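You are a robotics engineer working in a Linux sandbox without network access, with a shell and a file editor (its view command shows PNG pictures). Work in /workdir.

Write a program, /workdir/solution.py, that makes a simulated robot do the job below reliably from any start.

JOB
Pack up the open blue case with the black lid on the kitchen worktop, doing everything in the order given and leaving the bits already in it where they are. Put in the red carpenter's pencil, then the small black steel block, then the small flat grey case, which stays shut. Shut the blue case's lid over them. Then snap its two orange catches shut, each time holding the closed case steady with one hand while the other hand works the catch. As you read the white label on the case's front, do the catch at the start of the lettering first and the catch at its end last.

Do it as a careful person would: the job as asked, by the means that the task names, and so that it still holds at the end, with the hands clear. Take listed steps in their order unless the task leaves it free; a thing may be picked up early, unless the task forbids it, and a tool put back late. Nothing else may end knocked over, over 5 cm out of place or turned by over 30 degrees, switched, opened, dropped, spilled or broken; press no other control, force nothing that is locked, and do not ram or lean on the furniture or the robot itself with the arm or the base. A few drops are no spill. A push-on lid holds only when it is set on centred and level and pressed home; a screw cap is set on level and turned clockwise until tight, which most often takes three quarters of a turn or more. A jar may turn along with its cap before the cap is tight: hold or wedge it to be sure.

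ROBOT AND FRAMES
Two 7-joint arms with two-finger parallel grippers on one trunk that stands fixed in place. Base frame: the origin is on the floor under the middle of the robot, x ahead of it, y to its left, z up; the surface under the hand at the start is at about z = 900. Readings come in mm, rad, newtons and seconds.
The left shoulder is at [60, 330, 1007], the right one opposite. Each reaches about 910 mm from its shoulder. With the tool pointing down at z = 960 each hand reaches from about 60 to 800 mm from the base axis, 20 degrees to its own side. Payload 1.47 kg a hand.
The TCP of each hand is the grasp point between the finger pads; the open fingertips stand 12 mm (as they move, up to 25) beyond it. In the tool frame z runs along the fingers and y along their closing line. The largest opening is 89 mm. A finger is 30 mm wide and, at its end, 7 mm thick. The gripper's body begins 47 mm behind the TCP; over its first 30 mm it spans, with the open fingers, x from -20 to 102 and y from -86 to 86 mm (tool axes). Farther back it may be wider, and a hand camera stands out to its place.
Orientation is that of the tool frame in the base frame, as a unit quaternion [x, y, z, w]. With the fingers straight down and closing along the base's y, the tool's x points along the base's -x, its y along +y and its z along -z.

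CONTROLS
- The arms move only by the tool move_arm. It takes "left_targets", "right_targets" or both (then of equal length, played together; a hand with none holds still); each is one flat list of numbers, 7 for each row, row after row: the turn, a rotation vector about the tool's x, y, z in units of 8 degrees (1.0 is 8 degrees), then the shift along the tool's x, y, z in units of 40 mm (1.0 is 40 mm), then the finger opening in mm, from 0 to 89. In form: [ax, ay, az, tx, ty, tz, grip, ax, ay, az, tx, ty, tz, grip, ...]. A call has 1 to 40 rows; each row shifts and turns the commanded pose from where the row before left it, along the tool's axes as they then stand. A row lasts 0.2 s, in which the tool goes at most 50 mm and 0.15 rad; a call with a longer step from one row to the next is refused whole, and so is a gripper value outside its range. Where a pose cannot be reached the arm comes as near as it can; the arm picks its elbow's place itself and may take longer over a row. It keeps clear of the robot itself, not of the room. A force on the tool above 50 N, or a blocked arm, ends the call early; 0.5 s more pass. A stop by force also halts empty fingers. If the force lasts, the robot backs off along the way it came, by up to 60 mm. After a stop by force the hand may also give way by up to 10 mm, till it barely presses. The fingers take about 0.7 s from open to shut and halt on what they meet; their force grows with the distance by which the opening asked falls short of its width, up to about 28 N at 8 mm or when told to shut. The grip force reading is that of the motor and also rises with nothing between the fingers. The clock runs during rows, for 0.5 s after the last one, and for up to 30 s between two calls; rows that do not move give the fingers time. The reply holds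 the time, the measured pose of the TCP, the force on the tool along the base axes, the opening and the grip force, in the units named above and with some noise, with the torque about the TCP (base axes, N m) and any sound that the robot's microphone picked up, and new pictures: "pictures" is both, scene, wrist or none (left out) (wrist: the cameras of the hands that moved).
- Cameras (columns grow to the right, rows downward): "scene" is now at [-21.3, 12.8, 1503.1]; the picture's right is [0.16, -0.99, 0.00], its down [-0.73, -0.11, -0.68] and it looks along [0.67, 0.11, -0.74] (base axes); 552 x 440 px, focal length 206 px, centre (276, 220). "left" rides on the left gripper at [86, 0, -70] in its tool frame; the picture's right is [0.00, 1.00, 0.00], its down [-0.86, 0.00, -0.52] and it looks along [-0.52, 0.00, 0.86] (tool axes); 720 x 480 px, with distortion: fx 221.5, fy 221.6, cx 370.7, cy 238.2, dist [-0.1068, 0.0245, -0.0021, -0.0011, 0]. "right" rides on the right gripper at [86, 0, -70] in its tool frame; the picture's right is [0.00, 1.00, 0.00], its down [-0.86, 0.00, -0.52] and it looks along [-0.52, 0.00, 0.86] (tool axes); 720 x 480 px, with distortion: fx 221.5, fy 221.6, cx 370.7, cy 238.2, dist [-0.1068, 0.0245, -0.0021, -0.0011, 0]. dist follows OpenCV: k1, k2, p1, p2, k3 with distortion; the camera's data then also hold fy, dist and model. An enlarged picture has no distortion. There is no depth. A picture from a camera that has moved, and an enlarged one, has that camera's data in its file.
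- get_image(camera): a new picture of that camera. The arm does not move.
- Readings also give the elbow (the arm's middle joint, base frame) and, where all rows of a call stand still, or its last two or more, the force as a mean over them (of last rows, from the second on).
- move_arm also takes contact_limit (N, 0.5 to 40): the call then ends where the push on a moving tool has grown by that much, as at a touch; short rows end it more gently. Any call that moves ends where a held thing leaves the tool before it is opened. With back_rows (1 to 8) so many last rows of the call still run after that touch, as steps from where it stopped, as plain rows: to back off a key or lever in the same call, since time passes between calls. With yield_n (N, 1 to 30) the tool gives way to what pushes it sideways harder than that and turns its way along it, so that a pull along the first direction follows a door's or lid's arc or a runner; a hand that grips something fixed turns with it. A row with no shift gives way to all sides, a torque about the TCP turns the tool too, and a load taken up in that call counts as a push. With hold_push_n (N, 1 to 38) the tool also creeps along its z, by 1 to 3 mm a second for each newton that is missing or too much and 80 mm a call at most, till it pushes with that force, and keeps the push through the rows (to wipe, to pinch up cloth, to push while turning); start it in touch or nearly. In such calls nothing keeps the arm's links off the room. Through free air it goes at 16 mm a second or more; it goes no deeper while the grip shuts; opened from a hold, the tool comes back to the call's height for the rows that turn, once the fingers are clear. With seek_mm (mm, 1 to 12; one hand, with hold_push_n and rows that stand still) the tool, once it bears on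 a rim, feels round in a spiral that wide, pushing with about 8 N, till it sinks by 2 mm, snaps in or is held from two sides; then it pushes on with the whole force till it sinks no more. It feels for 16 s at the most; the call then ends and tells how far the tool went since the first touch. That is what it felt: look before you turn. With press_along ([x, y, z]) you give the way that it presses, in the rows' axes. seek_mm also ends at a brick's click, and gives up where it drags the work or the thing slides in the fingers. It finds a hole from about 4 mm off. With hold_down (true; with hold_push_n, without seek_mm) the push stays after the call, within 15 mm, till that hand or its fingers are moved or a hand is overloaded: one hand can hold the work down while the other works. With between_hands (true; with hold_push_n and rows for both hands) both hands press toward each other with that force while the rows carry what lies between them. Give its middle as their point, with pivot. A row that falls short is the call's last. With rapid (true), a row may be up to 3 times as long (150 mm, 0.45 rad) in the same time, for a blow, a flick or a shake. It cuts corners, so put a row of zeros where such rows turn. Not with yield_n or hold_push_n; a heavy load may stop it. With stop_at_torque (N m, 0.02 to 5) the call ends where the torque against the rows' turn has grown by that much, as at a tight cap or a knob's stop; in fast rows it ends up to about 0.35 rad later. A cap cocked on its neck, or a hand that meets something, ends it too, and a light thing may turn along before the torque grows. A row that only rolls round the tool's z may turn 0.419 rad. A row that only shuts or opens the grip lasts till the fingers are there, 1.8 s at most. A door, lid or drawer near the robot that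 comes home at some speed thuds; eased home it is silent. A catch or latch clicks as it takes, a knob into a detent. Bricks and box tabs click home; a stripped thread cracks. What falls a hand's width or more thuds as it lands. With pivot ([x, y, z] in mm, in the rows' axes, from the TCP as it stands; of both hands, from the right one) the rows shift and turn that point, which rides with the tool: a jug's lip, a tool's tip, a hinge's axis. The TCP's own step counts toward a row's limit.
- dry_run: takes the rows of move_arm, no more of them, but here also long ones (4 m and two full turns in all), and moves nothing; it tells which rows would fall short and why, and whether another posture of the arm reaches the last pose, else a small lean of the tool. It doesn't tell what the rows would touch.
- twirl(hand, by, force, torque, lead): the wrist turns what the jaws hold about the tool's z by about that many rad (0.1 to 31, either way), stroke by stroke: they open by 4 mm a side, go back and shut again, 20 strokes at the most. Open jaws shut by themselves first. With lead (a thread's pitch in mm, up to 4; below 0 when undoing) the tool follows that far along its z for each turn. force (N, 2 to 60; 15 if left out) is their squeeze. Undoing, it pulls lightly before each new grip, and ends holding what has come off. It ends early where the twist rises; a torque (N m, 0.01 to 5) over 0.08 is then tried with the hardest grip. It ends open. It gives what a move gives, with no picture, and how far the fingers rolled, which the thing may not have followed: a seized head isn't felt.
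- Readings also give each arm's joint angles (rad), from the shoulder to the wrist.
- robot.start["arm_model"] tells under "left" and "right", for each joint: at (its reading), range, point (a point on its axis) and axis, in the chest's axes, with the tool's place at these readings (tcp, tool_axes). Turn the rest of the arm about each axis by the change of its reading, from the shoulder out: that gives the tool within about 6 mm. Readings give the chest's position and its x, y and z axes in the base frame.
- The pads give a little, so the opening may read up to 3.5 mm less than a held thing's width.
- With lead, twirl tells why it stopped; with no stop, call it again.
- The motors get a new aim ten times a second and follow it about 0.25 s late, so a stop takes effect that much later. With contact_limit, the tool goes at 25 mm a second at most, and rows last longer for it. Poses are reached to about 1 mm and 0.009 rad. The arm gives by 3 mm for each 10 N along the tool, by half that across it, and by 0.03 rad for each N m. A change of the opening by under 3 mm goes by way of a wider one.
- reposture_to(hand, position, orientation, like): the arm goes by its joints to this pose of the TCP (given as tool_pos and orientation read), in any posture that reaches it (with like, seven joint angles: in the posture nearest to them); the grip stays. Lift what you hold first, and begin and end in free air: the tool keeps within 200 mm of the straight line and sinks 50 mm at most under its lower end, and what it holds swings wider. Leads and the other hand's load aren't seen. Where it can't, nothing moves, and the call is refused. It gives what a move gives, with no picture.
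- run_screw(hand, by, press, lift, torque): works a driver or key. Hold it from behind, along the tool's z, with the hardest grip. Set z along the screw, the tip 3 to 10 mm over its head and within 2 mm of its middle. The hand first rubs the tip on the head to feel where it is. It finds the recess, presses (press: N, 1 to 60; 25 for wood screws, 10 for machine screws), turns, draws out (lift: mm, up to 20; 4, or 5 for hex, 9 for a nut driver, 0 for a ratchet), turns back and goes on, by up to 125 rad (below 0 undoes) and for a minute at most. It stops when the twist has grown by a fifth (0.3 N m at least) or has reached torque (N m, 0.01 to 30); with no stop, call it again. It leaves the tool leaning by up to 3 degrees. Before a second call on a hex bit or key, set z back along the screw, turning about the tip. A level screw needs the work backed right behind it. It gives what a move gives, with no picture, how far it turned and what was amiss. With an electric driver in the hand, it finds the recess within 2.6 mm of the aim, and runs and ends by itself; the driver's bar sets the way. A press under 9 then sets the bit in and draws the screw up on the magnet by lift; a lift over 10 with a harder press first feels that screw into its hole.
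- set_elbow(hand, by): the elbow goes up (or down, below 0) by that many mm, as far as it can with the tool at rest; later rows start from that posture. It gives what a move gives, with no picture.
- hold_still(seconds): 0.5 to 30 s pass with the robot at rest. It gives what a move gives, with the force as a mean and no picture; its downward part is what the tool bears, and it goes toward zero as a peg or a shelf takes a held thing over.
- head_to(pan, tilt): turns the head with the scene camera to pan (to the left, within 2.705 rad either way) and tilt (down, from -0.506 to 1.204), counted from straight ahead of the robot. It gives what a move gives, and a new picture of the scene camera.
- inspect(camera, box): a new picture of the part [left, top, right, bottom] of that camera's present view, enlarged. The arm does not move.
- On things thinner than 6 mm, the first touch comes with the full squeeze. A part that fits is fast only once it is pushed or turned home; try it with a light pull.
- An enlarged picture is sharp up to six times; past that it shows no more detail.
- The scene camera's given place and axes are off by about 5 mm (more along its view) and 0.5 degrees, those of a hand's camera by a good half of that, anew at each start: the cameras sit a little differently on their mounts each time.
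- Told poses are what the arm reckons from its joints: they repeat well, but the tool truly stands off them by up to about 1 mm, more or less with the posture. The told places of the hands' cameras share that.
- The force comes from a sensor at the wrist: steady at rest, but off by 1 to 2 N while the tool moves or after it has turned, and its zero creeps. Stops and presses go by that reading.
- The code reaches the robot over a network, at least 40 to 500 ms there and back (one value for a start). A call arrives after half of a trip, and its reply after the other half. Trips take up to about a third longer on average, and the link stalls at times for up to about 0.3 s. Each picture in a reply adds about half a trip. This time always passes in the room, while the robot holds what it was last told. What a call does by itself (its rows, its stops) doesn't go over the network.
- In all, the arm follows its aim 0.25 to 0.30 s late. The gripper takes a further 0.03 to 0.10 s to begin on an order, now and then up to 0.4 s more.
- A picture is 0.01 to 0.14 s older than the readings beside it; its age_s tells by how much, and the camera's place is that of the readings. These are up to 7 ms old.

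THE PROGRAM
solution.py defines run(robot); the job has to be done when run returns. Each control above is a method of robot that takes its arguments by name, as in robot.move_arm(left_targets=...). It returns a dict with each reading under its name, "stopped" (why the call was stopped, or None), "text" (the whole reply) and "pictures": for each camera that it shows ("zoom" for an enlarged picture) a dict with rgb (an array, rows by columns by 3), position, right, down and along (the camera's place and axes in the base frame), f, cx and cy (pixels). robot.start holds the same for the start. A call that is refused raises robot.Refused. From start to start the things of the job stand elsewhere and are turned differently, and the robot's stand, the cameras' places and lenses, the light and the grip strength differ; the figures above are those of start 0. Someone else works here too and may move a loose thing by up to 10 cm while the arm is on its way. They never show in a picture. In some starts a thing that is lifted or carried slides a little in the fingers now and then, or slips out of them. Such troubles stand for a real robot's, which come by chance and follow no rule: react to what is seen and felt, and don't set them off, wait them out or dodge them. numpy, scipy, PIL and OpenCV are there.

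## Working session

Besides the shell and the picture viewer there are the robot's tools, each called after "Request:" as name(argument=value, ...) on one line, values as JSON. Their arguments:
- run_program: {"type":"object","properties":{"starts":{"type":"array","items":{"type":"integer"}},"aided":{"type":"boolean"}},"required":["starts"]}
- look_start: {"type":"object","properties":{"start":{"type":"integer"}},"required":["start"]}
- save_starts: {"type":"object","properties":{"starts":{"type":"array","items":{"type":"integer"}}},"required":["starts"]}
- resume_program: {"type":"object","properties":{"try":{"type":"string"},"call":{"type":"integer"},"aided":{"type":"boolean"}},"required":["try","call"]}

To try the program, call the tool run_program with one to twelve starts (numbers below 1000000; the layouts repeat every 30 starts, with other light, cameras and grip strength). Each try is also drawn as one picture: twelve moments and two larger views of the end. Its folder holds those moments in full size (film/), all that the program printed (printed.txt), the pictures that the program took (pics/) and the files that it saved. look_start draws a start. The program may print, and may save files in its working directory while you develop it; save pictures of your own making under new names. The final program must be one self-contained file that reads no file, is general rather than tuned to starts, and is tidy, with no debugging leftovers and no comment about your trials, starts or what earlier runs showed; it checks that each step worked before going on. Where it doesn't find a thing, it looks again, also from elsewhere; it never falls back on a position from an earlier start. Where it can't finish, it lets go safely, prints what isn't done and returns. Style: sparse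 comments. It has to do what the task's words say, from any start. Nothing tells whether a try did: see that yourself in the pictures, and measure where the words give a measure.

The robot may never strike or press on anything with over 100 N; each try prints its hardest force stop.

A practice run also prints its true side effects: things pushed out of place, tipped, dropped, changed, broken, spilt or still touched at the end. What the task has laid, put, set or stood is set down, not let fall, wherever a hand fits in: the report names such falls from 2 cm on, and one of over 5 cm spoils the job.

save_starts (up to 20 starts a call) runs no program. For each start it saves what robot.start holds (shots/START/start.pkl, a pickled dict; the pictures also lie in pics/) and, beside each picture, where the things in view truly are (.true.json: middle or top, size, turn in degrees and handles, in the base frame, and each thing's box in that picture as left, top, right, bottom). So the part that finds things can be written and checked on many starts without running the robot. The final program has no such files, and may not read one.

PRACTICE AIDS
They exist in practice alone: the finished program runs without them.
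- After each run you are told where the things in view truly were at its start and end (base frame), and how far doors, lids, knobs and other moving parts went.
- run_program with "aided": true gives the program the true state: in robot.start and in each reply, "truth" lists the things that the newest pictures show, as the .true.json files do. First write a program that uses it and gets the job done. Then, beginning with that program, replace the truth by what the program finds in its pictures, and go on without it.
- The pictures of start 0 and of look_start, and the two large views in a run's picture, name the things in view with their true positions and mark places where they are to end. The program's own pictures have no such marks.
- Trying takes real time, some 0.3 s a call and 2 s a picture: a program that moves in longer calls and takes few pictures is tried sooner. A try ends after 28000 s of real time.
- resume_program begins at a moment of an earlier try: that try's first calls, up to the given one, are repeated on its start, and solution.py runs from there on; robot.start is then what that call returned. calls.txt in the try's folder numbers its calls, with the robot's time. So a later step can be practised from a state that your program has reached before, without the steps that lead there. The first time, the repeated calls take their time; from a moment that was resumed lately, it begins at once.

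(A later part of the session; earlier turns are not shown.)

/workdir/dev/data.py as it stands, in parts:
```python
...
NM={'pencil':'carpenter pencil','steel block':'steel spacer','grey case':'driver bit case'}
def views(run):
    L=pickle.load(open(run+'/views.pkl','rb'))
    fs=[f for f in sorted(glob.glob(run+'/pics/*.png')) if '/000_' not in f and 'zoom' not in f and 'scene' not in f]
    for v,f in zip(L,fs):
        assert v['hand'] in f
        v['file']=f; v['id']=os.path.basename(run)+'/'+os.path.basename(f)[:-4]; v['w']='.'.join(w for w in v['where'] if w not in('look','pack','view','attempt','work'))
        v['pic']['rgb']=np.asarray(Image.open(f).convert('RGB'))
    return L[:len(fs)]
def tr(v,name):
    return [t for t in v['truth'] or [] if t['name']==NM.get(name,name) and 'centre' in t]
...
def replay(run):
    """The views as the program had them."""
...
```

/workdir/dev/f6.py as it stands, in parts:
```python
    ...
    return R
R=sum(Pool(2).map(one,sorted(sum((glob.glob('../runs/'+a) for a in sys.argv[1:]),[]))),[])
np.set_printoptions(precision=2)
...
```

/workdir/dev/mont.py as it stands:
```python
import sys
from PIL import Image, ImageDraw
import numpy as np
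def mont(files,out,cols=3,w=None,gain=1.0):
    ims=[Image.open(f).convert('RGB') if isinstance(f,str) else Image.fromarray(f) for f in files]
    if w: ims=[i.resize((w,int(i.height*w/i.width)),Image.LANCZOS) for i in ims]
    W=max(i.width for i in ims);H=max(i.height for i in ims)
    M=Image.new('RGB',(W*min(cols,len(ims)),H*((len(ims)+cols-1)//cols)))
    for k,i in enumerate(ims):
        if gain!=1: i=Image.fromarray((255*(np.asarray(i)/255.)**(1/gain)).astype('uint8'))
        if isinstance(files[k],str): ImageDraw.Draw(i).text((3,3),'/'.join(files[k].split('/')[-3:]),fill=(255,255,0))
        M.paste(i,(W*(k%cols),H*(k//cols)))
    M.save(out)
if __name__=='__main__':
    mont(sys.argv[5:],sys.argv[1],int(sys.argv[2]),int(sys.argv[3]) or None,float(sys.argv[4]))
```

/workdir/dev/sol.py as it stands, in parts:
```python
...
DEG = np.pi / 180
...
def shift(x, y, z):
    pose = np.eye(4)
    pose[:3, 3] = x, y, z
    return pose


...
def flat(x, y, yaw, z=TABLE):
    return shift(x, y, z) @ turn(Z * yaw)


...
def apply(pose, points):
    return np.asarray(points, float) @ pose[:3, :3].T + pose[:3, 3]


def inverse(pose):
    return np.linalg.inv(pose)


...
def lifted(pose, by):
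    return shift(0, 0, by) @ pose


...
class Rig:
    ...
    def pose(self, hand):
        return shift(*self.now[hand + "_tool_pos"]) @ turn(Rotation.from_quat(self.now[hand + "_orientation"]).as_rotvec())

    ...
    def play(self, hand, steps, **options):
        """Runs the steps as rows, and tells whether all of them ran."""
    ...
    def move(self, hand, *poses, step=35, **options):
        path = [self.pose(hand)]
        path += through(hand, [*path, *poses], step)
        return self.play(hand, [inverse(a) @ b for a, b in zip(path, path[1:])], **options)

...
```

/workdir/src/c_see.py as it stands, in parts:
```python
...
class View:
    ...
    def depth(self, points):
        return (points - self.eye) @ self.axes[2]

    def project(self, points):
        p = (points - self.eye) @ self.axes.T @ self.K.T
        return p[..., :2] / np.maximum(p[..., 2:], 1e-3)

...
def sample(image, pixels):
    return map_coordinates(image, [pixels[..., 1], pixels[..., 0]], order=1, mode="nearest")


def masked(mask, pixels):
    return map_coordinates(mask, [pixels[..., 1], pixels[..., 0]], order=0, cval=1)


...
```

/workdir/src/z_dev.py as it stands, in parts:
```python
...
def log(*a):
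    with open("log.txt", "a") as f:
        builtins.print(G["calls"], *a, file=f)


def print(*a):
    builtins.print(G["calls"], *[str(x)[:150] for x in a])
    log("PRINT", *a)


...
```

Request:
run_program(starts=[77,78,79,81,84,85,86,87,89,42], aided=true)

```text
start 77: the program ran to its end; ended at 305 s after 135 calls; force stops 0; side effects: none; picture: runs/014_start77/film.png
truly, at the start (base frame, mm): carpenter pencil middle [640.0, 231.0, 904.0], turned -41.0 degrees; boring bit case top [509.0, 0.0, 905.0], turned -90.0 degrees; steel spacer middle [379.0, -449.0, 909.0], turned -156.0 degrees; driver bit case middle [472.0, -300.0, 911.0], turned 95.0 degrees; boring bit case lid middle [631.0, 0.0, 1085.0], turned to 95.0 degrees (shut 0.0, open 105.0); boring bit case middle [509.0, 0.0, 935.0], turned -90.0 degrees; left case catch middle [377.0, 96.0, 966.0], turned to 45.0 degrees (shut 0.0, open 80.0); right case catch middle [377.0, -96.0, 966.0], turned to 45.0 degrees (shut 0.0, open 80.0); screw clamp middle [649.0, 288.0, 1471.0], turned -90.0 degrees; boring bit middle [454.0, 59.0, 916.0], turned -86.0 degrees; clamp arm middle [641.0, 288.0, 1499.0], slid to 0.0 (shut -31.0, open 55.0); work glove middle [693.0, -249.0, 1463.0]; clamp pad middle [678.0, 288.0, 1455.0], slid to 0.1 (shut -12.0, open 8.0); boring bit middle [509.0, 59.0, 916.0], turned -88.0 degrees
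truly, at the end (base frame, mm): boring bit case lid middle [509.0, 0.0, 977.0], turned to -0.0 degrees (shut 0.0, open 105.0); boring bit case middle [510.0, 0.0, 935.0], turned -90.0 degrees; left case catch middle [396.0, 96.0, 973.0], turned to -0.0 degrees (shut 0.0, open 80.0); right case catch middle [396.0, -96.0, 973.0], turned to 0.1 degrees (shut 0.0, open 80.0); screw clamp middle [649.0, 288.0, 1471.0], turned -90.0 degrees; dishwasher start button middle [343.0, -208.0, 780.0], slid to -0.0 (shut 0.0, open 4.0); clamp pad middle [678.0, 288.0, 1455.0], slid to 0.1 (shut -12.0, open 8.0); clamp arm middle [641.0, 288.0, 1499.0], slid to 0.0 (shut -31.0, open 55.0)
truly, parts that move: boring bit case lid turns from 0 (shut) to 105 (open) degrees: 95 at the start, -0 to 95.1 on the way, -0 at the end; left case catch turns from 0 (shut) to 80 (open) degrees: 45 at the start, 0 to 45.2 on the way, -0 at the end; right case catch turns from 0 (shut) to 80 (open) degrees: 45 at the start, 0.1 to 45.2 on the way, 0.1 at the end; clamp arm slides from -31 (shut) to 55 (open) mm: 0 at the start, 0 to 0 on the way, 0 at the end; clamp pad slides from -12 (shut) to 8 (open) mm: 0.1 at the start, 0.1 to 0.1 on the way, 0.1 at the end; driver bit case lid turns from 0 (shut) to 105 (open) degrees: -0 at the start, -0 to -0 on the way, -0 at the end; driver bit case catch turns from 0 (shut) to 80 (open) degrees: -0 at the start, -0 to -0 on the way, -0 at the end; dishwasher start button slides from 0 (shut) to 4 (open) mm: -0 at the start, -0 to -0 on the way, -0 at the end
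135 The case is packed and latched.

start 78: the program ran to its end; ended at 286 s after 122 calls; force stops 0; side effects: none; picture: runs/014_start78/film.png
truly, at the start (base frame, mm): carpenter pencil middle [615.0, 308.0, 904.0], turned -166.0 degrees; boring bit case top [540.0, -74.0, 905.0], turned -90.0 degrees; steel spacer middle [398.0, -388.0, 909.0], turned 42.0 degrees; driver bit case middle [567.0, -330.0, 911.0], turned -97.0 degrees; boring bit case lid middle [662.0, -74.0, 1085.0], turned to 95.0 degrees (shut 0.0, open 105.0); boring bit case middle [540.0, -74.0, 935.0], turned -90.0 degrees; left case catch middle [408.0, 22.0, 966.0], turned to 45.0 degrees (shut 0.0, open 80.0); right case catch middle [408.0, -170.0, 966.0], turned to 45.0 degrees (shut 0.0, open 80.0); screw clamp middle [599.0, 338.0, 1471.0], turned -90.0 degrees; work glove middle [643.0, -198.0, 1463.0]; clamp arm middle [591.0, 338.0, 1499.0], slid to 0.0 (shut -31.0, open 55.0); clamp pad middle [628.0, 338.0, 1455.0], slid to 0.1 (shut -12.0, open 8.0)
truly, at the end (base frame, mm): boring bit case lid middle [540.0, -74.0, 977.0], turned to -0.0 degrees (shut 0.0, open 105.0); boring bit case middle [541.0, -74.0, 935.0], turned -90.0 degrees; left case catch middle [427.0, 22.0, 973.0], turned to -0.0 degrees (shut 0.0, open 80.0); right case catch middle [427.0, -170.0, 973.0], turned to 0.0 degrees (shut 0.0, open 80.0); screw clamp middle [599.0, 338.0, 1471.0], turned -90.0 degrees; clamp pad middle [628.0, 338.0, 1455.0], slid to 0.1 (shut -12.0, open 8.0); clamp arm middle [591.0, 338.0, 1499.0], slid to 0.0 (shut -31.0, open 55.0)
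truly, parts that move: boring bit case lid turns from 0 (shut) to 105 (open) degrees: 95 at the start, -0 to 95.1 on the way, -0 at the end; left case catch turns from 0 (shut) to 80 (open) degrees: 45 at the start, 0 to 45.2 on the way, -0 at the end; right case catch turns from 0 (shut) to 80 (open) degrees: 45 at the start, 0 to 45.3 on the way, 0 at the end; clamp arm slides from -31 (shut) to 55 (open) mm: 0 at the start, 0 to 0 on the way, 0 at the end; clamp pad slides from -12 (shut) to 8 (open) mm: 0.1 at the start, 0.1 to 0.1 on the way, 0.1 at the end; driver bit case catch turns from 0 (shut) to 80 (open) degrees: -0 at the start, -0 to -0 on the way, -0 at the end; driver bit case lid turns from 0 (shut) to 105 (open) degrees: -0 at the start, -0 to -0 on the way, -0 at the end; dishwasher start button slides from 0 (shut) to 4 (open) mm: -0 at the start, -0 to -0 on the way, -0 at the end
122 The case is packed and latched.

start 79: the program ran to its end; ended at 274 s after 123 calls; force stops 0; side effects: none; picture: runs/014_start79/film.png
truly, at the start (base frame, mm): carpenter pencil middle [631.0, 340.0, 904.0], turned 30.0 degrees; boring bit case top [620.0, 50.0, 905.0], turned -90.0 degrees; steel spacer middle [608.0, -369.0, 909.0], turned -54.0 degrees; driver bit case middle [623.0, -198.0, 911.0], turned 107.0 degrees; boring bit case lid middle [742.0, 50.0, 1085.0], turned to 95.0 degrees (shut 0.0, open 105.0); boring bit case middle [620.0, 50.0, 935.0], turned -90.0 degrees; left case catch middle [488.0, 146.0, 966.0], turned to 45.0 degrees (shut 0.0, open 80.0); right case catch middle [488.0, -46.0, 966.0], turned to 45.0 degrees (shut 0.0, open 80.0); work glove middle [693.0, -199.0, 1463.0]
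truly, at the end (base frame, mm): boring bit case lid middle [620.0, 50.0, 977.0], turned to -0.0 degrees (shut 0.0, open 105.0); boring bit case middle [621.0, 50.0, 935.0], turned -90.0 degrees; left case catch middle [507.0, 146.0, 973.0], turned to -0.0 degrees (shut 0.0, open 80.0); right case catch middle [507.0, -46.0, 973.0], turned to 0.0 degrees (shut 0.0, open 80.0); screw clamp middle [649.0, 338.0, 1471.0], turned -90.0 degrees; clamp pad middle [679.0, 338.0, 1455.0], slid to 0.1 (shut -12.0, open 8.0); clamp arm middle [641.0, 338.0, 1499.0], slid to 0.0 (shut -31.0, open 55.0)
truly, parts that move: boring bit case lid turns from 0 (shut) to 105 (open) degrees: 95 at the start, -0 to 95.1 on the way, -0 at the end; left case catch turns from 0 (shut) to 80 (open) degrees: 45 at the start, 0 to 45.2 on the way, -0 at the end; right case catch turns from 0 (shut) to 80 (open) degrees: 45 at the start, 0 to 45.3 on the way, 0 at the end; driver bit case lid turns from 0 (shut) to 105 (open) degrees: -0 at the start, -0 to -0 on the way, -0 at the end; driver bit case catch turns from 0 (shut) to 80 (open) degrees: -0 at the start, -0 to -0 on the way, -0 at the end; clamp pad slides from -12 (shut) to 8 (open) mm: 0.1 at the start, 0.1 to 0.1 on the way, 0.1 at the end; clamp arm slides from -31 (shut) to 55 (open) mm: 0 at the start, 0 to 0 on the way, 0 at the end
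123 The case is packed and latched.

start 81: the program ran to its end; ended at 268 s after 123 calls; force stops 0; side effects: none; picture: runs/014_start81/film.png
truly, at the start (base frame, mm): carpenter pencil middle [488.0, 395.0, 904.0], turned 102.0 degrees; boring bit case top [480.0, 122.0, 905.0], turned -88.0 degrees; steel spacer middle [485.0, -278.0, 909.0], turned 65.0 degrees; driver bit case middle [496.0, -149.0, 911.0], turned -87.0 degrees; boring bit case lid middle [602.0, 127.0, 1085.0], turned to 95.0 degrees (shut 0.0, open 105.0); boring bit case middle [480.0, 122.0, 935.0], turned -88.0 degrees; left case catch middle [344.0, 213.0, 966.0], turned to 45.0 degrees (shut 0.0, open 80.0); right case catch middle [352.0, 21.0, 966.0], turned to 45.0 degrees (shut 0.0, open 80.0); driver bit case catch middle [459.0, -151.0, 928.0], turned to -0.0 degrees (shut 0.0, open 80.0); boring bit middle [423.0, 179.0, 916.0], turned -84.0 degrees; driver bit case lid middle [496.0, -149.0, 929.0], turned to -0.0 degrees (shut 0.0, open 105.0); boring bit middle [427.0, 59.0, 916.0], turned -90.0 degrees
truly, at the end (base frame, mm): boring bit case lid middle [480.0, 122.0, 977.0], turned to -0.0 degrees (shut 0.0, open 105.0); boring bit case middle [481.0, 122.0, 935.0], turned -88.0 degrees; left case catch middle [364.0, 214.0, 973.0], turned to -0.0 degrees (shut 0.0, open 80.0); right case catch middle [371.0, 22.0, 973.0], turned to 0.0 degrees (shut 0.0, open 80.0); screw clamp middle [699.0, 388.0, 1471.0], turned -90.0 degrees
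truly, parts that move: boring bit case lid turns from 0 (shut) to 105 (open) degrees: 95 at the start, -0 to 95.1 on the way, -0 at the end; left case catch turns from 0 (shut) to 80 (open) degrees: 45 at the start, 0 to 45.2 on the way, -0 at the end; right case catch turns from 0 (shut) to 80 (open) degrees: 45 at the start, 0 to 45.3 on the way, 0 at the end; driver bit case catch turns from 0 (shut) to 80 (open) degrees: -0 at the start, -0 to -0 on the way, -0 at the end; driver bit case lid turns from 0 (shut) to 105 (open) degrees: -0 at the start, -0 to -0 on the way, -0 at the end
123 The case is packed and latched.

start 84: the program ran to its end; ended at 259 s after 125 calls; force stops 0; side effects: none; picture: runs/014_start84/film.png
truly, at the start (base frame, mm): carpenter pencil middle [394.0, 380.0, 904.0], turned -3.0 degrees; boring bit case top [606.0, 100.0, 905.0], turned -90.0 degrees; steel spacer middle [506.0, -304.0, 909.0], turned 112.0 degrees; driver bit case middle [611.0, -214.0, 911.0], turned -92.0 degrees; boring bit case lid middle [728.0, 100.0, 1085.0], turned to 95.0 degrees (shut 0.0, open 105.0); boring bit case middle [606.0, 100.0, 935.0], turned -90.0 degrees; left case catch middle [474.0, 196.0, 966.0], turned to 45.0 degrees (shut 0.0, open 80.0); right case catch middle [474.0, 4.0, 966.0], turned to 45.0 degrees (shut 0.0, open 80.0); work glove middle [643.0, -148.0, 1463.0]
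truly, at the end (base frame, mm): boring bit case lid middle [606.0, 100.0, 977.0], turned to -0.0 degrees (shut 0.0, open 105.0); boring bit case middle [607.0, 100.0, 935.0], turned -90.0 degrees; left case catch middle [493.0, 196.0, 973.0], turned to -0.0 degrees (shut 0.0, open 80.0); right case catch middle [493.0, 4.0, 973.0], turned to 0.1 degrees (shut 0.0, open 80.0); screw clamp middle [599.0, 388.0, 1471.0], turned -90.0 degrees; clamp pad middle [628.0, 388.0, 1455.0], slid to 0.1 (shut -12.0, open 8.0); clamp arm middle [591.0, 388.0, 1499.0], slid to 0.0 (shut -31.0, open 55.0)
truly, parts that move: boring bit case lid turns from 0 (shut) to 105 (open) degrees: 95 at the start, -0 to 95.1 on the way, -0 at the end; left case catch turns from 0 (shut) to 80 (open) degrees: 45 at the start, 0 to 45.2 on the way, -0 at the end; right case catch turns from 0 (shut) to 80 (open) degrees: 45 at the start, 0.1 to 45.2 on the way, 0.1 at the end; driver bit case catch turns from 0 (shut) to 80 (open) degrees: -0 at the start, -0 to -0 on the way, -0 at the end; driver bit case lid turns from 0 (shut) to 105 (open) degrees: -0 at the start, -0 to -0 on the way, -0 at the end; dishwasher start button slides from 0 (shut) to 4 (open) mm: -0 at the start, -0 to -0 on the way, -0 at the end; clamp pad slides from -12 (shut) to 8 (open) mm: 0.1 at the start, 0.1 to 0.1 on the way, 0.1 at the end; clamp arm slides from -31 (shut) to 55 (open) mm: 0 at the start, 0 to 0 on the way, 0 at the end
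125 The case is packed and latched.

start 85: the program ran to its end; ended at 261 s after 120 calls; force stops 0; side effects: none; picture: runs/014_start85/film.png
truly, at the start (base frame, mm): carpenter pencil middle [470.0, 363.0, 904.0], turned -154.0 degrees; boring bit case top [478.0, 50.0, 905.0], turned -90.0 degrees; steel spacer middle [579.0, -243.0, 909.0], turned 17.0 degrees; driver bit case middle [465.0, -235.0, 911.0], turned 105.0 degrees; boring bit case lid middle [600.0, 50.0, 1085.0], turned to 95.0 degrees (shut 0.0, open 105.0); boring bit case middle [478.0, 50.0, 935.0], turned -90.0 degrees; left case catch middle [346.0, 146.0, 966.0], turned to 45.0 degrees (shut 0.0, open 80.0); right case catch middle [346.0, -46.0, 966.0], turned to 45.0 degrees (shut 0.0, open 80.0); boring bit middle [422.0, -11.0, 916.0], turned -92.0 degrees; work glove middle [693.0, -199.0, 1463.0]; driver bit case lid middle [465.0, -235.0, 929.0], turned to -0.0 degrees (shut 0.0, open 105.0); boring bit middle [478.0, -10.0, 916.0], turned -92.0 degrees
truly, at the end (base frame, mm): boring bit case lid middle [478.0, 50.0, 977.0], turned to -0.0 degrees (shut 0.0, open 105.0); boring bit case middle [479.0, 50.0, 935.0], turned -90.0 degrees; left case catch middle [365.0, 146.0, 973.0], turned to -0.0 degrees (shut 0.0, open 80.0); right case catch middle [365.0, -46.0, 973.0], turned to 0.1 degrees (shut 0.0, open 80.0); screw clamp middle [649.0, 338.0, 1471.0], turned -90.0 degrees; clamp pad middle [679.0, 338.0, 1455.0], slid to 0.1 (shut -12.0, open 8.0); clamp arm middle [641.0, 338.0, 1499.0], slid to 0.0 (shut -31.0, open 55.0); screw clamp middle [649.0, 692.0, 1476.0], turned -90.0 degrees
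truly, parts that move: boring bit case lid turns from 0 (shut) to 105 (open) degrees: 95 at the start, -0 to 95.1 on the way, -0 at the end; left case catch turns from 0 (shut) to 80 (open) degrees: 45 at the start, 0 to 45.2 on the way, -0 at the end; right case catch turns from 0 (shut) to 80 (open) degrees: 45 at the start, 0.1 to 45.2 on the way, 0.1 at the end; driver bit case lid turns from 0 (shut) to 105 (open) degrees: -0 at the start, -0 to -0 on the way, -0 at the end; driver bit case catch turns from 0 (shut) to 80 (open) degrees: -0 at the start, -0 to -0 on the way, -0 at the end; dishwasher start button slides from 0 (shut) to 4 (open) mm: -0 at the start, -0 to -0 on the way, -0 at the end; clamp pad slides from -12 (shut) to 8 (open) mm: 0.1 at the start, 0.1 to 0.1 on the way, 0.1 at the end; clamp arm slides from -31 (shut) to 55 (open) mm: 0 at the start, 0 to 0 on the way, 0 at the end
120 The case is packed and latched.

start 86: the program ran to its end; ended at 261 s after 120 calls; force stops 0; side effects: none; picture: runs/014_start86/film.png
truly, at the start (base frame, mm): carpenter pencil middle [600.0, 422.0, 904.0], turned 151.0 degrees; boring bit case top [563.0, -25.0, 905.0], turned -91.0 degrees; steel spacer middle [441.0, -246.0, 909.0], turned 107.0 degrees; driver bit case middle [542.0, -283.0, 911.0], turned 72.0 degrees; boring bit case lid middle [685.0, -27.0, 1085.0], turned to 95.0 degrees (shut 0.0, open 105.0); boring bit case middle [563.0, -25.0, 935.0], turned -91.0 degrees; left case catch middle [432.0, 73.0, 966.0], turned to 45.0 degrees (shut 0.0, open 80.0); right case catch middle [430.0, -119.0, 966.0], turned to 45.0 degrees (shut 0.0, open 80.0); work glove middle [643.0, -149.0, 1463.0]; screw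 clamp middle [599.0, 388.0, 1471.0], turned -90.0 degrees; clamp arm middle [591.0, 388.0, 1499.0], slid to 0.0 (shut -31.0, open 55.0)
truly, at the end (base frame, mm): boring bit case lid middle [563.0, -25.0, 977.0], turned to -0.0 degrees (shut 0.0, open 105.0); boring bit case middle [564.0, -25.0, 935.0], turned -91.0 degrees; left case catch middle [451.0, 72.0, 973.0], turned to -0.0 degrees (shut 0.0, open 80.0); right case catch middle [449.0, -120.0, 973.0], turned to 0.1 degrees (shut 0.0, open 80.0); screw clamp middle [599.0, 388.0, 1471.0], turned -90.0 degrees; clamp pad middle [629.0, 388.0, 1455.0], slid to 0.1 (shut -12.0, open 8.0); clamp arm middle [591.0, 388.0, 1499.0], slid to 0.0 (shut -31.0, open 55.0)
truly, parts that move: boring bit case lid turns from 0 (shut) to 105 (open) degrees: 95 at the start, -0 to 95.1 on the way, -0 at the end; left case catch turns from 0 (shut) to 80 (open) degrees: 45 at the start, 0 to 45.2 on the way, -0 at the end; right case catch turns from 0 (shut) to 80 (open) degrees: 45 at the start, 0.1 to 45.2 on the way, 0.1 at the end; clamp arm slides from -31 (shut) to 55 (open) mm: 0 at the start, 0 to 0 on the way, 0 at the end; clamp pad slides from -12 (shut) to 8 (open) mm: 0.1 at the start, 0.1 to 0.1 on the way, 0.1 at the end; driver bit case lid turns from 0 (shut) to 105 (open) degrees: -0 at the start, -0 to -0 on the way, -0 at the end; driver bit case catch turns from 0 (shut) to 80 (open) degrees: -0 at the start, -0 to -0 on the way, -0 at the end; dishwasher start button slides from 0 (shut) to 4 (open) mm: -0 at the start, -0 to -0 on the way, -0 at the end
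120 The case is packed and latched.

start 87: the program ran to its end; ended at 316 s after 148 calls; force stops 0; side effects: none; picture: runs/014_start87/film.png
truly, at the start (base frame, mm): carpenter pencil middle [310.0, 275.0, 904.0], turned -130.0 degrees; boring bit case top [537.0, 13.0, 905.0], turned -83.0 degrees; steel spacer middle [342.0, -403.0, 909.0], turned -6.0 degrees; driver bit case middle [496.0, -297.0, 911.0], turned 110.0 degrees; boring bit case lid middle [659.0, 28.0, 1085.0], turned to 95.0 degrees (shut 0.0, open 105.0); boring bit case middle [537.0, 13.0, 935.0], turned -83.0 degrees; left case catch middle [394.0, 92.0, 966.0], turned to 45.0 degrees (shut 0.0, open 80.0); right case catch middle [418.0, -98.0, 966.0], turned to 45.0 degrees (shut 0.0, open 80.0); screw clamp middle [599.0, 288.0, 1471.0], turned -90.0 degrees; work glove middle [643.0, -249.0, 1463.0]; boring bit middle [476.0, 65.0, 916.0], turned -79.0 degrees
truly, at the end (base frame, mm): boring bit case lid middle [537.0, 13.0, 977.0], turned to -0.0 degrees (shut 0.0, open 105.0); boring bit case middle [538.0, 13.0, 935.0], turned -83.0 degrees; left case catch middle [413.0, 94.0, 973.0], turned to -0.0 degrees (shut 0.0, open 80.0); right case catch middle [437.0, -96.0, 973.0], turned to 0.1 degrees (shut 0.0, open 80.0); screw clamp middle [599.0, 288.0, 1471.0], turned -90.0 degrees; screw clamp middle [599.0, 642.0, 1476.0], turned -90.0 degrees; work glove middle [643.0, -249.0, 1463.0]
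truly, parts that move: boring bit case lid turns from 0 (shut) to 105 (open) degrees: 95 at the start, -0 to 95.1 on the way, -0 at the end; left case catch turns from 0 (shut) to 80 (open) degrees: 45 at the start, 0 to 45.1 on the way, -0 at the end; right case catch turns from 0 (shut) to 80 (open) degrees: 45 at the start, 0.1 to 45.2 on the way, 0.1 at the end; driver bit case lid turns from 0 (shut) to 105 (open) degrees: -0 at the start, -0 to -0 on the way, -0 at the end; driver bit case catch turns from 0 (shut) to 80 (open) degrees: -0 at the start, -0 to -0 on the way, -0 at the end
47 the fingers missed the steel block
148 The case is packed and latched.

start 89: the program ran to its end; ended at 276 s after 121 calls; force stops 0; side effects: none; picture: runs/014_start89/film.png
truly, at the start (base frame, mm): carpenter pencil middle [440.0, 122.0, 904.0], turned 75.0 degrees; boring bit case top [642.0, 50.0, 905.0], turned -90.0 degrees; steel spacer middle [545.0, -343.0, 909.0], turned -105.0 degrees; driver bit case middle [640.0, -220.0, 911.0], turned -119.0 degrees; boring bit case lid middle [764.0, 50.0, 1085.0], turned to 95.0 degrees (shut 0.0, open 105.0); boring bit case middle [642.0, 50.0, 935.0], turned -90.0 degrees; left case catch middle [510.0, 146.0, 966.0], turned to 45.0 degrees (shut 0.0, open 80.0); right case catch middle [510.0, -46.0, 966.0], turned to 45.0 degrees (shut 0.0, open 80.0); screw clamp middle [649.0, 338.0, 1471.0], turned -90.0 degrees; work glove middle [693.0, -199.0, 1463.0]
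truly, at the end (base frame, mm): boring bit case lid middle [642.0, 50.0, 977.0], turned to -0.0 degrees (shut 0.0, open 105.0); boring bit case middle [643.0, 50.0, 935.0], turned -90.0 degrees; left case catch middle [529.0, 146.0, 973.0], turned to -0.0 degrees (shut 0.0, open 80.0); right case catch middle [529.0, -46.0, 973.0], turned to 0.0 degrees (shut 0.0, open 80.0); screw clamp middle [649.0, 338.0, 1471.0], turned -90.0 degrees; clamp pad middle [679.0, 338.0, 1455.0], slid to 0.1 (shut -12.0, open 8.0); clamp arm middle [641.0, 338.0, 1499.0], slid to 0.0 (shut -31.0, open 55.0)
truly, parts that move: boring bit case lid turns from 0 (shut) to 105 (open) degrees: 95 at the start, -0 to 95.1 on the way, -0 at the end; left case catch turns from 0 (shut) to 80 (open) degrees: 45 at the start, 0 to 45.2 on the way, -0 at the end; right case catch turns from 0 (shut) to 80 (open) degrees: 45 at the start, 0 to 45.2 on the way, 0 at the end; clamp arm slides from -31 (shut) to 55 (open) mm: 0 at the start, 0 to 0 on the way, 0 at the end; driver bit case catch turns from 0 (shut) to 80 (open) degrees: -0 at the start, -0 to -0 on the way, -0 at the end; driver bit case lid turns from 0 (shut) to 105 (open) degrees: -0 at the start, -0 to -0 on the way, -0 at the end; clamp pad slides from -12 (shut) to 8 (open) mm: 0.1 at the start, 0.1 to 0.1 on the way, 0.1 at the end
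121 The case is packed and latched.

start 42: the program ran to its end; ended at 268 s after 122 calls; force stops 0; side effects: none; picture: runs/014_start42/film.png
truly, at the start (base frame, mm): carpenter pencil middle [536.0, 337.0, 904.0], turned 148.0 degrees; boring bit case top [498.0, 50.0, 905.0], turned -90.0 degrees; steel spacer middle [472.0, -287.0, 909.0], turned -121.0 degrees; driver bit case middle [481.0, -179.0, 911.0], turned 61.0 degrees; boring bit case lid middle [620.0, 50.0, 1085.0], turned to 95.0 degrees (shut 0.0, open 105.0); boring bit case middle [498.0, 50.0, 935.0], turned -90.0 degrees; left case catch middle [366.0, 146.0, 966.0], turned to 45.0 degrees (shut 0.0, open 80.0); right case catch middle [366.0, -46.0, 966.0], turned to 45.0 degrees (shut 0.0, open 80.0); driver bit case lid middle [481.0, -179.0, 929.0], turned to -0.0 degrees (shut 0.0, open 105.0); boring bit middle [442.0, -11.0, 916.0], turned -92.0 degrees; boring bit middle [443.0, 109.0, 916.0], turned -86.0 degrees
truly, at the end (base frame, mm): boring bit case lid middle [498.0, 50.0, 977.0], turned to -0.0 degrees (shut 0.0, open 105.0); boring bit case middle [499.0, 50.0, 935.0], turned -90.0 degrees; left case catch middle [385.0, 146.0, 973.0], turned to -0.0 degrees (shut 0.0, open 80.0); right case catch middle [385.0, -46.0, 973.0], turned to 0.1 degrees (shut 0.0, open 80.0); screw clamp middle [699.0, 338.0, 1471.0], turned -90.0 degrees
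truly, parts that move: boring bit case lid turns from 0 (shut) to 105 (open) degrees: 95 at the start, -0 to 95.1 on the way, -0 at the end; left case catch turns from 0 (shut) to 80 (open) degrees: 45 at the start, 0 to 45.2 on the way, -0 at the end; right case catch turns from 0 (shut) to 80 (open) degrees: 45 at the start, 0.1 to 45.3 on the way, 0.1 at the end; driver bit case lid turns from 0 (shut) to 105 (open) degrees: -0 at the start, -0 to -0 on the way, -0 at the end; driver bit case catch turns from 0 (shut) to 80 (open) degrees: -0 at the start, -0 to -0 on the way, -0 at the end
122 The case is packed and latched.
```

```bash
cd /workdir/dev; cat > audit.py <<'E'
from data import *
import sys,re
for run in sorted(sum((glob.glob('../runs/'+a) for a in sys.argv[1:]),[])):
    L=pickle.load(open(run+'/views.pkl','rb')); log=open(run+'/log.txt').read()
    V=[v for v in L if len(tr(v,'boring bit'))>=4 and tr(v,'boring bit case')]
    def loc(v,n):
        t=tr(v,'boring bit case')[0]; C=inverse(flat(*t['centre'][:2],(t['yaw']+90)*DEG))
        return [np.r_[apply(C,b['centre']),b['yaw']-t['yaw']] for b in tr(v,n)]
    out=[os.path.basename(run)]
    if V:
        b0=loc(max(V,key=lambda v:len(tr(v,'boring bit'))),'boring bit'); d=np.zeros(4)
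        for v in V:
            for b in loc(v,'boring bit'): d=np.maximum(d,min((abs(b-a) for a in b0),key=lambda e:e[:2].sum()))
        out+=['bits',round(d[:3].max()),round(d[3])]
        for n in NM:
            vs=[v for v in L if tr(v,n) and tr(v,'boring bit case')]
            out.append(loc(vs[-1],n)[0].round().astype(int).tolist())
    out+=['in',*re.findall(r'inside [a-z ]+ ([\d.]+)',log)]
    out+=[h for h in re.findall(r'heard: ([a-z ,]+)',log) if h.strip()!='click'],len(re.findall('click',log)),'catch',*re.findall(r'catch \w+ (\d+)',log)
    out+=[l.split()[2] for l in log.splitlines() if 'STOP' in l and l.split()[2] not in('take','put.lower','snap')]
    print(*out)
E
python3 audit.py '01[234]_*' | sed 's/, / /g'; cat > lab.py <<'E'
from data import *
import sys
ims=[]
for run in sorted(sum((glob.glob('../runs/'+a) for a in sys.argv[1:]),[])):
    best=None
    for v,w in replay(run):
        if v['case'] is None: continue
        C=v['case']; g=np.stack(np.meshgrid([-110.5],np.linspace(70,-70,210),np.linspace(62,4,87),indexing='ij'),-1)[0].transpose(1,0,2)
        p=w.project(apply(C,g)); e=apply(inverse(C),w.eye)
        if e[0]>-115 or w.depth(apply(C,g)).min()<10: continue
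        q=np.linalg.norm(p[0,105]-p[-1,105])*(1-masked(w.hidden,p).mean())**3
        if best is None or q>best[0]: best=q,np.dstack([sample(np.exp(w.log[...,i]),p) for i in range(3)])
    im=np.zeros((87,210,3),np.uint8) if best is None else np.ascontiguousarray((255*np.clip(best[1]/np.percentile(best[1],98),0,1)).astype(np.uint8))
    cv2.putText(im,run.split('start')[1],(2,14),0,.5,(255,255,0)); ims.append(im)
ims+=[0*ims[0]]*(-len(ims)%6)
Image.fromarray(np.vstack([np.hstack(ims[i:i+6]) for i in range(0,len(ims),6)])).save('m.png')
E
python3 lab.py '01[1234]_*'
```

```text
012_start1 bits 1 1 [-27 -19 9 0] [-7 120 14 90] [-37 -39 26 269] in 0 1.06 1.07 0.83 [] 2 catch 35 0 50 0
012_start13 bits 1 0 [-29 -16 9 0] [-10 112 14 -90] [-34 -35 26 89] in 0 1.06 0 1.03 0.81 [] 2 catch 45 0 50 0
012_start15 bits 1 0 [-30 -40 9 0] [-6 118 14 90] [-34 -33 26 90] in 0 1.14 1.12 0.83 [] 2 catch 50 0 50 0
012_start20 bits 1 0 [-28 7 9 180] [-8 120 14 90] [-31 -37 26 269] in 1.19 1.08 0.8 [] 2 catch 50 0 50 0
012_start22 bits 1 0 [26 -4 9 180] [-32 -49 14 0] [35 -40 26 -89] in 0 1.11 1.1 1.4 [] 1 catch 55 0 0 0 0 0 0 0
012_start23 bits 1 1 [-26 9 9 180] [-75 -11 14 270] [11 -34 26 90] in 1.07 0 0.99 1.28 [] 2 catch 60 5 55 0
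013_start33 bits 1 0 [-29 -17 9 0] [-83 17 14 181] [-10 -37 26 90] in 1.05 0 0.67 1.24 ['thud  '] 2 catch 50 0 50 0
013_start34 bits 1 0 [-30 -17 9 0] [-28 113 14 0] [-32 -33 26 89] in 1.08 1.02 0.51 [] 2 catch 50 0 50 0
013_start35 bits 1 0 [24 2 9 180] [-25 -50 14 89] [-33 75 26 270] in 1.09 1.02 1.1 [] 2 catch 55 5 50 0
013_start36 bits 2 1 [-28 -16 9 0] [-6 116 14 89] [-35 -39 26 269] in 1.16 1.04 1.03 ['thud  '] 2 catch 50 0 50 0
013_start37 bits 1 0 [28 -17 9 0] [-10 116 14 270] [-37 -41 26 270] in 1.22 0.13 1.05 0.89 [] 2 catch 55 0 50 0
013_start40 bits 1 0 [-30 -2 9 180] [-7 118 14 90] [-34 -40 26 269] in 1.11 1.16 0.82 [] 2 catch 50 0 50 0
013_start41 bits 1 0 [-29 -19 9 0] [-26 116 14 0] [-38 -38 26 269] in 1.05 0 1.01 0 0.58 ['thud  '] 2 catch 50 0 50 0
013_start42 bits 0 0 [-28 1 9 180] [28 -5 14 0] [-17 -229 11 151] in 1.14 0.97 0 0 0 0 [] 0 catch
013_start44 bits 1 0 [-29 -14 9 0] [-4 -125 14 -90] [-32 -39 26 270] in 0 1.08 0.96 0.79 [] 2 catch 45 0 50 0
013_start52 bits 1 0 [-29 9 9 181] [28 -53 14 270] [23 80 26 90] in 0 1.11 0.96 1.03 [] 2 catch 55 0 55 0
014_start42 bits 1 0 [26 2 9 180] [-26 -7 14 -90] [14 76 26 -90] in 1.21 0.94 0.55 [] 2 catch 40 0 50 0
014_start77 bits 1 0 [26 -17 9 0] [-29 64 14 -90] [-33 -34 26 90] in 1.23 0.12 0.92 1.23 [] 2 catch 45 0 50 0
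014_start78 bits 1 0 [24 -13 9 0] [-24 -49 14 -90] [-35 76 26 -90] in 1.14 0.88 1.03 [] 2 catch 35 0 50 0
014_start79 bits 1 0 [-30 6 9 180] [-1 -123 14 89] [-35 -36 26 89] in 1.04 0.96 0.84 ['thud  '] 2 catch 50 0 45 0
014_start81 bits 1 0 [-27 6 9 180] [0 -119 14 90] [-38 -41 26 -90] in 1.12 1.0 0.83 [] 2 catch 55 0 45 0
014_start84 bits 1 0 [26 -17 9 0] [-28 -49 14 90] [-37 76 26 270] in 0 1.23 0.86 1.03 [] 2 catch 55 0 50 0
014_start85 bits 1 0 [25 -13 9 0] [-25 -5 14 90] [26 78 26 -90] in 1.16 0.96 0.65 ['thud  '] 2 catch 50 0 50 0
014_start86 bits 1 1 [25 1 9 180] [-28 -48 14 90] [-34 81 26 90] in 1.19 1.0 0.88 [] 2 catch 50 0 50 0
014_start87 bits 1 0 [-31 -9 9 0] [-3 -123 14 -90] [-35 -32 26 89] in 0 1.1 1.03 1.01 ['thud  '] 2 catch 45 0 45 0
014_start89 bits 1 0 [-31 20 9 180] [-5 -122 14 90] [-32 -39 26 -90] in 1.09 1.02 0.8 [] 2 catch 50 0 50 0
```

View /workdir/dev/m.png

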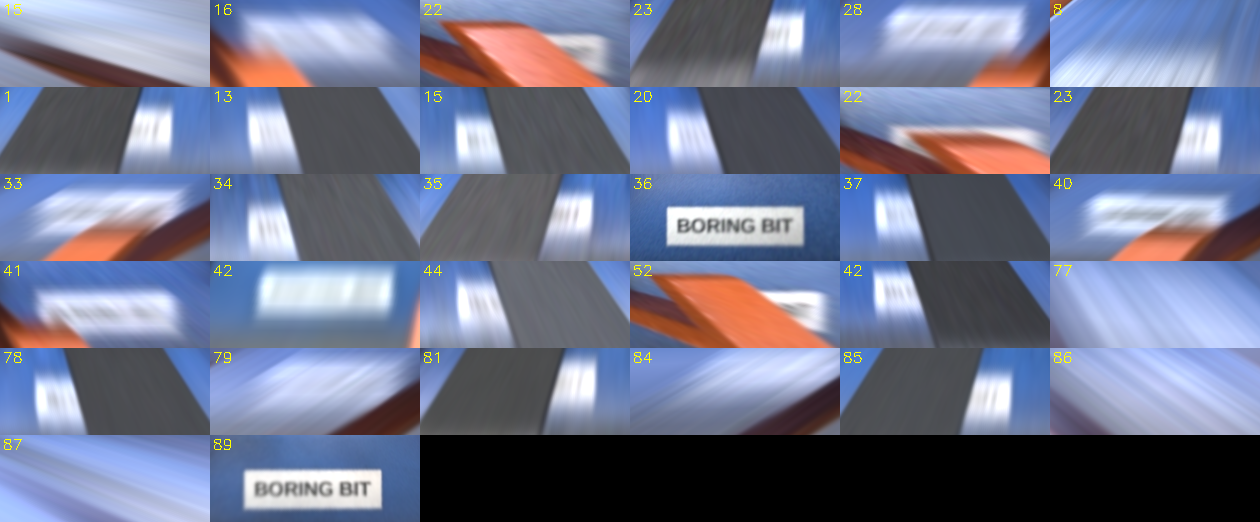

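```bash
cd /workdir; grep -H thud runs/01[234]_*/log.txt | sed 's/| q.*//' | cut -c1-200; echo; grep -h -B4 -A1 thud runs/014_start85/log.txt runs/014_start79/log.txt| sed 's/| q.*//' | cut -c1-200; echo; grep lower_lid runs/014_start86/log.txt | sed 's/| q.*//' | cut -c1-200; for r in runs/01[34]_*; do echo $r $(grep -c thud $r/log.txt) $(grep 'look shut_lid.lower' $r/log.txt | tail -1 | sed 's/.*lid 95//'); done
```

```text
runs/013_start33/log.txt:86 move shut_lid.lower_lid right 200.4 9 [516.1, 57.5, 957.2] F [-0.3, 0.0, 0.3] gap 0.0 heard: thud  
runs/013_start36/log.txt:77 move shut_lid.lower_lid right 182.4 9 [393.5, -86.3, 957.9] F [0.4, -0.3, 0.4] gap 0.0 heard: thud  
runs/013_start41/log.txt:98 move shut_lid.lower_lid right 275.5 9 [447.9, -50.2, 957.7] F [0.1, 0.0, -0.1] gap 0.0 heard: thud  
runs/014_start79/log.txt:78 move shut_lid.lower_lid right 193.9 9 [475.5, 54.6, 957.3] F [-0.4, 0.0, 0.1] gap 0.0 heard: thud  
runs/014_start85/log.txt:76 move shut_lid.lower_lid right 187.4 9 [336.2, 56.4, 956.9] F [1.4, -1.6, -0.3] gap 0.0 heard: thud  
runs/014_start87/log.txt:102 move shut_lid.lower_lid right 242.0 9 [393.9, 2.5, 958.2] F [0.6, -0.1, -0.9] gap 0.0 heard: thud  

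72 move shut_lid.lower_lid right 178.1 6 [352.3, 56.7, 1054.0] F [1.1, -1.9, -0.3] gap 0.0  
73 move shut_lid.lower_lid left 179.9 6 [422.6, 202.6, 1044.5] F [0.1, -0.1, 0.0] gap 36.4  
74 move shut_lid.lower_lid left 181.6 5 [399.2, 266.9, 1054.7] F [0.2, -0.5, -0.4] gap 50.4  
75 move shut_lid.lower_lid right 185.0 14 [335.2, 57.4, 980.2] F [1.0, -1.9, -1.0] gap 0.0  
76 move shut_lid.lower_lid right 187.4 9 [336.2, 56.4, 956.9] F [1.4, -1.6, -0.3] gap 0.0 heard: thud  
77 move shut_lid.lower_lid right 189.7 8 [299.5, 56.1, 1033.3] F [1.1, -1.7, -0.4] gap 0.0  
--
74 move shut_lid.lower_lid right 181.9 6 [494.0, 54.6, 1054.3] F [-0.3, -0.2, 0.0] gap 0.0  
75 move shut_lid.lower_lid left 183.7 5 [564.9, 199.2, 1044.2] F [0.4, -0.5, 0.0] gap 35.6  
76 move shut_lid.lower_lid left 186.2 5 [541.3, 264.3, 1054.5] F [0.8, -0.5, -0.2] gap 49.6  
77 move shut_lid.lower_lid right 190.5 14 [476.2, 55.6, 980.0] F [-2.4, -0.7, -1.2] gap 0.0  
78 move shut_lid.lower_lid right 193.9 9 [475.5, 54.6, 957.3] F [-0.4, 0.0, 0.1] gap 0.0 heard: thud  
79 move shut_lid.lower_lid right 196.2 8 [441.0, 55.2, 1033.4] F [-0.2, -0.1, 0.1] gap 0.0  

65 move shut_lid.lower_lid.travel right 154.0 9 [463.0, -302.4, 1102.1] F [1.8, 0.1, -2.0] gap 88.8  
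66 move shut_lid.lower_lid.arrive.travel left 159.8 25 [670.3, 190.5, 1163.6] F [-0.3, 0.0, 0.1] gap 88.8  
67 look shut_lid.lower_lid.arrive right case True m1.00 s0.68 lid 95 [0.3 1.2 0.4] 0.1s
68 move shut_lid.lower_lid right 161.8 2 [463.1, -302.1, 1102.0] F [2.0, 0.4, -1.8] gap 0.0  
69 move shut_lid.lower_lid left 165.3 14 [693.6, 123.9, 1152.4] F [0.1, 0.3, 0.1] gap 88.8  
70 move shut_lid.lower_lid left 171.2 26 [520.2, 126.9, 1067.0] F [-0.1, -0.7, -1.5] gap 36.8  
71 move shut_lid.lower_lid.travel right 174.0 10 [396.4, -16.8, 1044.5] F [2.7, 0.2, -2.0] gap 0.0  
72 move shut_lid.lower_lid right 176.1 7 [436.5, -17.4, 1053.9] F [2.8, 0.2, -2.5] gap 0.0  
73 move shut_lid.lower_lid left 178.0 6 [509.7, 128.1, 1044.3] F [0.3, -0.3, -0.1] gap 36.4  
74 move shut_lid.lower_lid left 179.6 5 [485.3, 191.2, 1054.4] F [0.3, -0.1, -0.1] gap 50.4  
75 move shut_lid.lower_lid right 183.1 14 [420.4, -16.7, 979.9] F [2.1, 0.1, -3.1] gap 0.0  
76 move shut_lid.lower_lid right 185.6 9 [420.0, -17.1, 957.4] F [2.7, 0.4, -2.2] gap 0.0  
77 move shut_lid.lower_lid right 187.9 8 [384.2, -16.4, 1032.7] F [2.5, 0.1, -2.6] gap 0.0  
runs/013_start33 1 [0.9 2.2 0.2] 0.1s
runs/013_start34 0 [ 0.5 0.2 -0.2] 0.1s
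runs/013_start35 0 [ 1.7 -0.9 -0.2] 0.1s
runs/013_start36 1 [1.3 1. 0.6] 0.1s
runs/013_start37 0 [-0.2 -0.4 -0.1] 0.1s
runs/013_start40 0 [ 2.2 1. -0.2] 0.1s
runs/013_start41 1 [ 1.6 0.1 -0.3] 0.1s
runs/013_start42 0
runs/013_start44 0 [-0.5 -0.4 -0.1] 0.1s
runs/013_start52 0 [2. 1.1 0.3] 0.1s
runs/014_start42 0 [-0.6 0.4 0.2] 0.1s
runs/014_start77 0 [ 0.7 -1.5 0.2] 0.1s
runs/014_start78 0 [1.3 0.9 0.3] 0.1s
runs/014_start79 1 [-0.3 -1. -0.3] 0.1s
runs/014_start81 0 [ 0.3 0.1 -0.1] 0.1s
runs/014_start84 0 [ 1.1 -0.2 0.1] 0.1s
runs/014_start85 1 [1.1 2.3 0.4] 0.1s
runs/014_start86 0 [0.3 1.2 0.4] 0.1s
runs/014_start87 1 [-0.4 2. 0.2] 0.1s
runs/014_start89 0 [ 0.7 -0.5 -0.2] 0.1s
```

```bash
cd /workdir; cat > dev/t_lid.py <<'E'


def run(robot):
    rig = Rig(robot)
    rig.opening = {"left": 50, "right": 0}
    p = rig.pose("right")
    def lid():
        r = robot.get_image(camera="right")
        return [t["now"] for t in r["truth"] if t["name"] == "boring bit case lid" and "now" in t]
    print(p[2, 3], lid())
    if MODE == 0:
        for k in range(1, 9):
            rig.play("right", [shift(*(-2 * p[2, :3]))])
            print(rig.pose("right")[2, 3], lid(), rig.heard)
    else:
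        rig.move("right", lifted(p, -23), step=MODE)
        print(rig.pose("right")[2, 3], lid(), rig.heard)
E
(cat dev/sol.py dev/t_lid.py; echo "MODE = 0") > solution.py
```

```text
(no output)
```

Request:
resume_program(try="runs/014_start85", call=75, aided=true)

```text
start 85: the program ran to its end; ended at 193 s after 17 calls; force stops 0; side effects: none; picture: runs/015_start85/film.png
truly, at the start (base frame, mm): carpenter pencil middle [470.0, 363.0, 904.0], turned -154.0 degrees; boring bit case top [478.0, 50.0, 905.0], turned -90.0 degrees; steel spacer middle [579.0, -243.0, 909.0], turned 17.0 degrees; driver bit case middle [465.0, -235.0, 911.0], turned 105.0 degrees; boring bit case lid middle [600.0, 50.0, 1085.0], turned to 95.0 degrees (shut 0.0, open 105.0); boring bit case middle [478.0, 50.0, 935.0], turned -90.0 degrees; left case catch middle [346.0, 146.0, 966.0], turned to 45.0 degrees (shut 0.0, open 80.0); right case catch middle [346.0, -46.0, 966.0], turned to 45.0 degrees (shut 0.0, open 80.0); boring bit middle [422.0, -11.0, 916.0], turned -92.0 degrees; work glove middle [693.0, -199.0, 1463.0]; driver bit case lid middle [465.0, -235.0, 929.0], turned to -0.0 degrees (shut 0.0, open 105.0); boring bit middle [478.0, -10.0, 916.0], turned -92.0 degrees
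truly, at the end (base frame, mm): carpenter pencil middle [503.0, 36.0, 909.0], turned -90.0 degrees; boring bit case top [478.0, 50.0, 905.0], turned -90.0 degrees; steel spacer middle [452.0, 45.0, 914.0], turned 0.0 degrees; driver bit case middle [504.0, 127.0, 926.0], turned -180.0 degrees; boring bit case lid middle [477.0, 50.0, 977.0], turned to -0.0 degrees (shut 0.0, open 105.0); boring bit case middle [478.0, 50.0, 935.0], turned -90.0 degrees; left case catch middle [346.0, 146.0, 966.0], turned to 45.1 degrees (shut 0.0, open 80.0); right case catch middle [346.0, -46.0, 966.0], turned to 45.1 degrees (shut 0.0, open 80.0); boring bit middle [424.0, 109.0, 916.0], turned -86.0 degrees; boring bit middle [422.0, -11.0, 916.0], turned -92.0 degrees; boring bit middle [478.0, 109.0, 916.0], turned -88.0 degrees; boring bit middle [478.0, -10.0, 916.0], turned -92.0 degrees; driver bit case lid middle [504.0, 128.0, 944.0], turned to -0.0 degrees (shut 0.0, open 105.0); driver bit case catch middle [503.0, 165.0, 941.0], turned to -0.0 degrees (shut 0.0, open 80.0); boring bit middle [533.0, 109.0, 916.0], turned -91.0 degrees; boring bit middle [534.0, -12.0, 916.0], turned -91.0 degrees
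truly, parts that move: boring bit case lid turns from 0 (shut) to 105 (open) degrees: 95 at the start, -0 to 95.1 on the way, -0 at the end; left case catch turns from 0 (shut) to 80 (open) degrees: 45 at the start, 45 to 45.1 on the way, 45.1 at the end; right case catch turns from 0 (shut) to 80 (open) degrees: 45 at the start, 45 to 45.1 on the way, 45.1 at the end; driver bit case lid turns from 0 (shut) to 105 (open) degrees: -0 at the start, -0 to -0 on the way, -0 at the end; driver bit case catch turns from 0 (shut) to 80 (open) degrees: -0 at the start, -0 to -0 on the way, -0 at the end; dishwasher start button slides from 0 (shut) to 4 (open) mm: -0 at the start, -0 to -0 on the way, -0 at the end
980.1 [3.0]
978.0 [2.4] 
976.1 [2.0] 
974.7 [1.6] 
972.3 [1.1] 
970.0 [0.5] 
968.4 [0.2] 
966.4 [-0.0] 
964.1 [-0.0]
```

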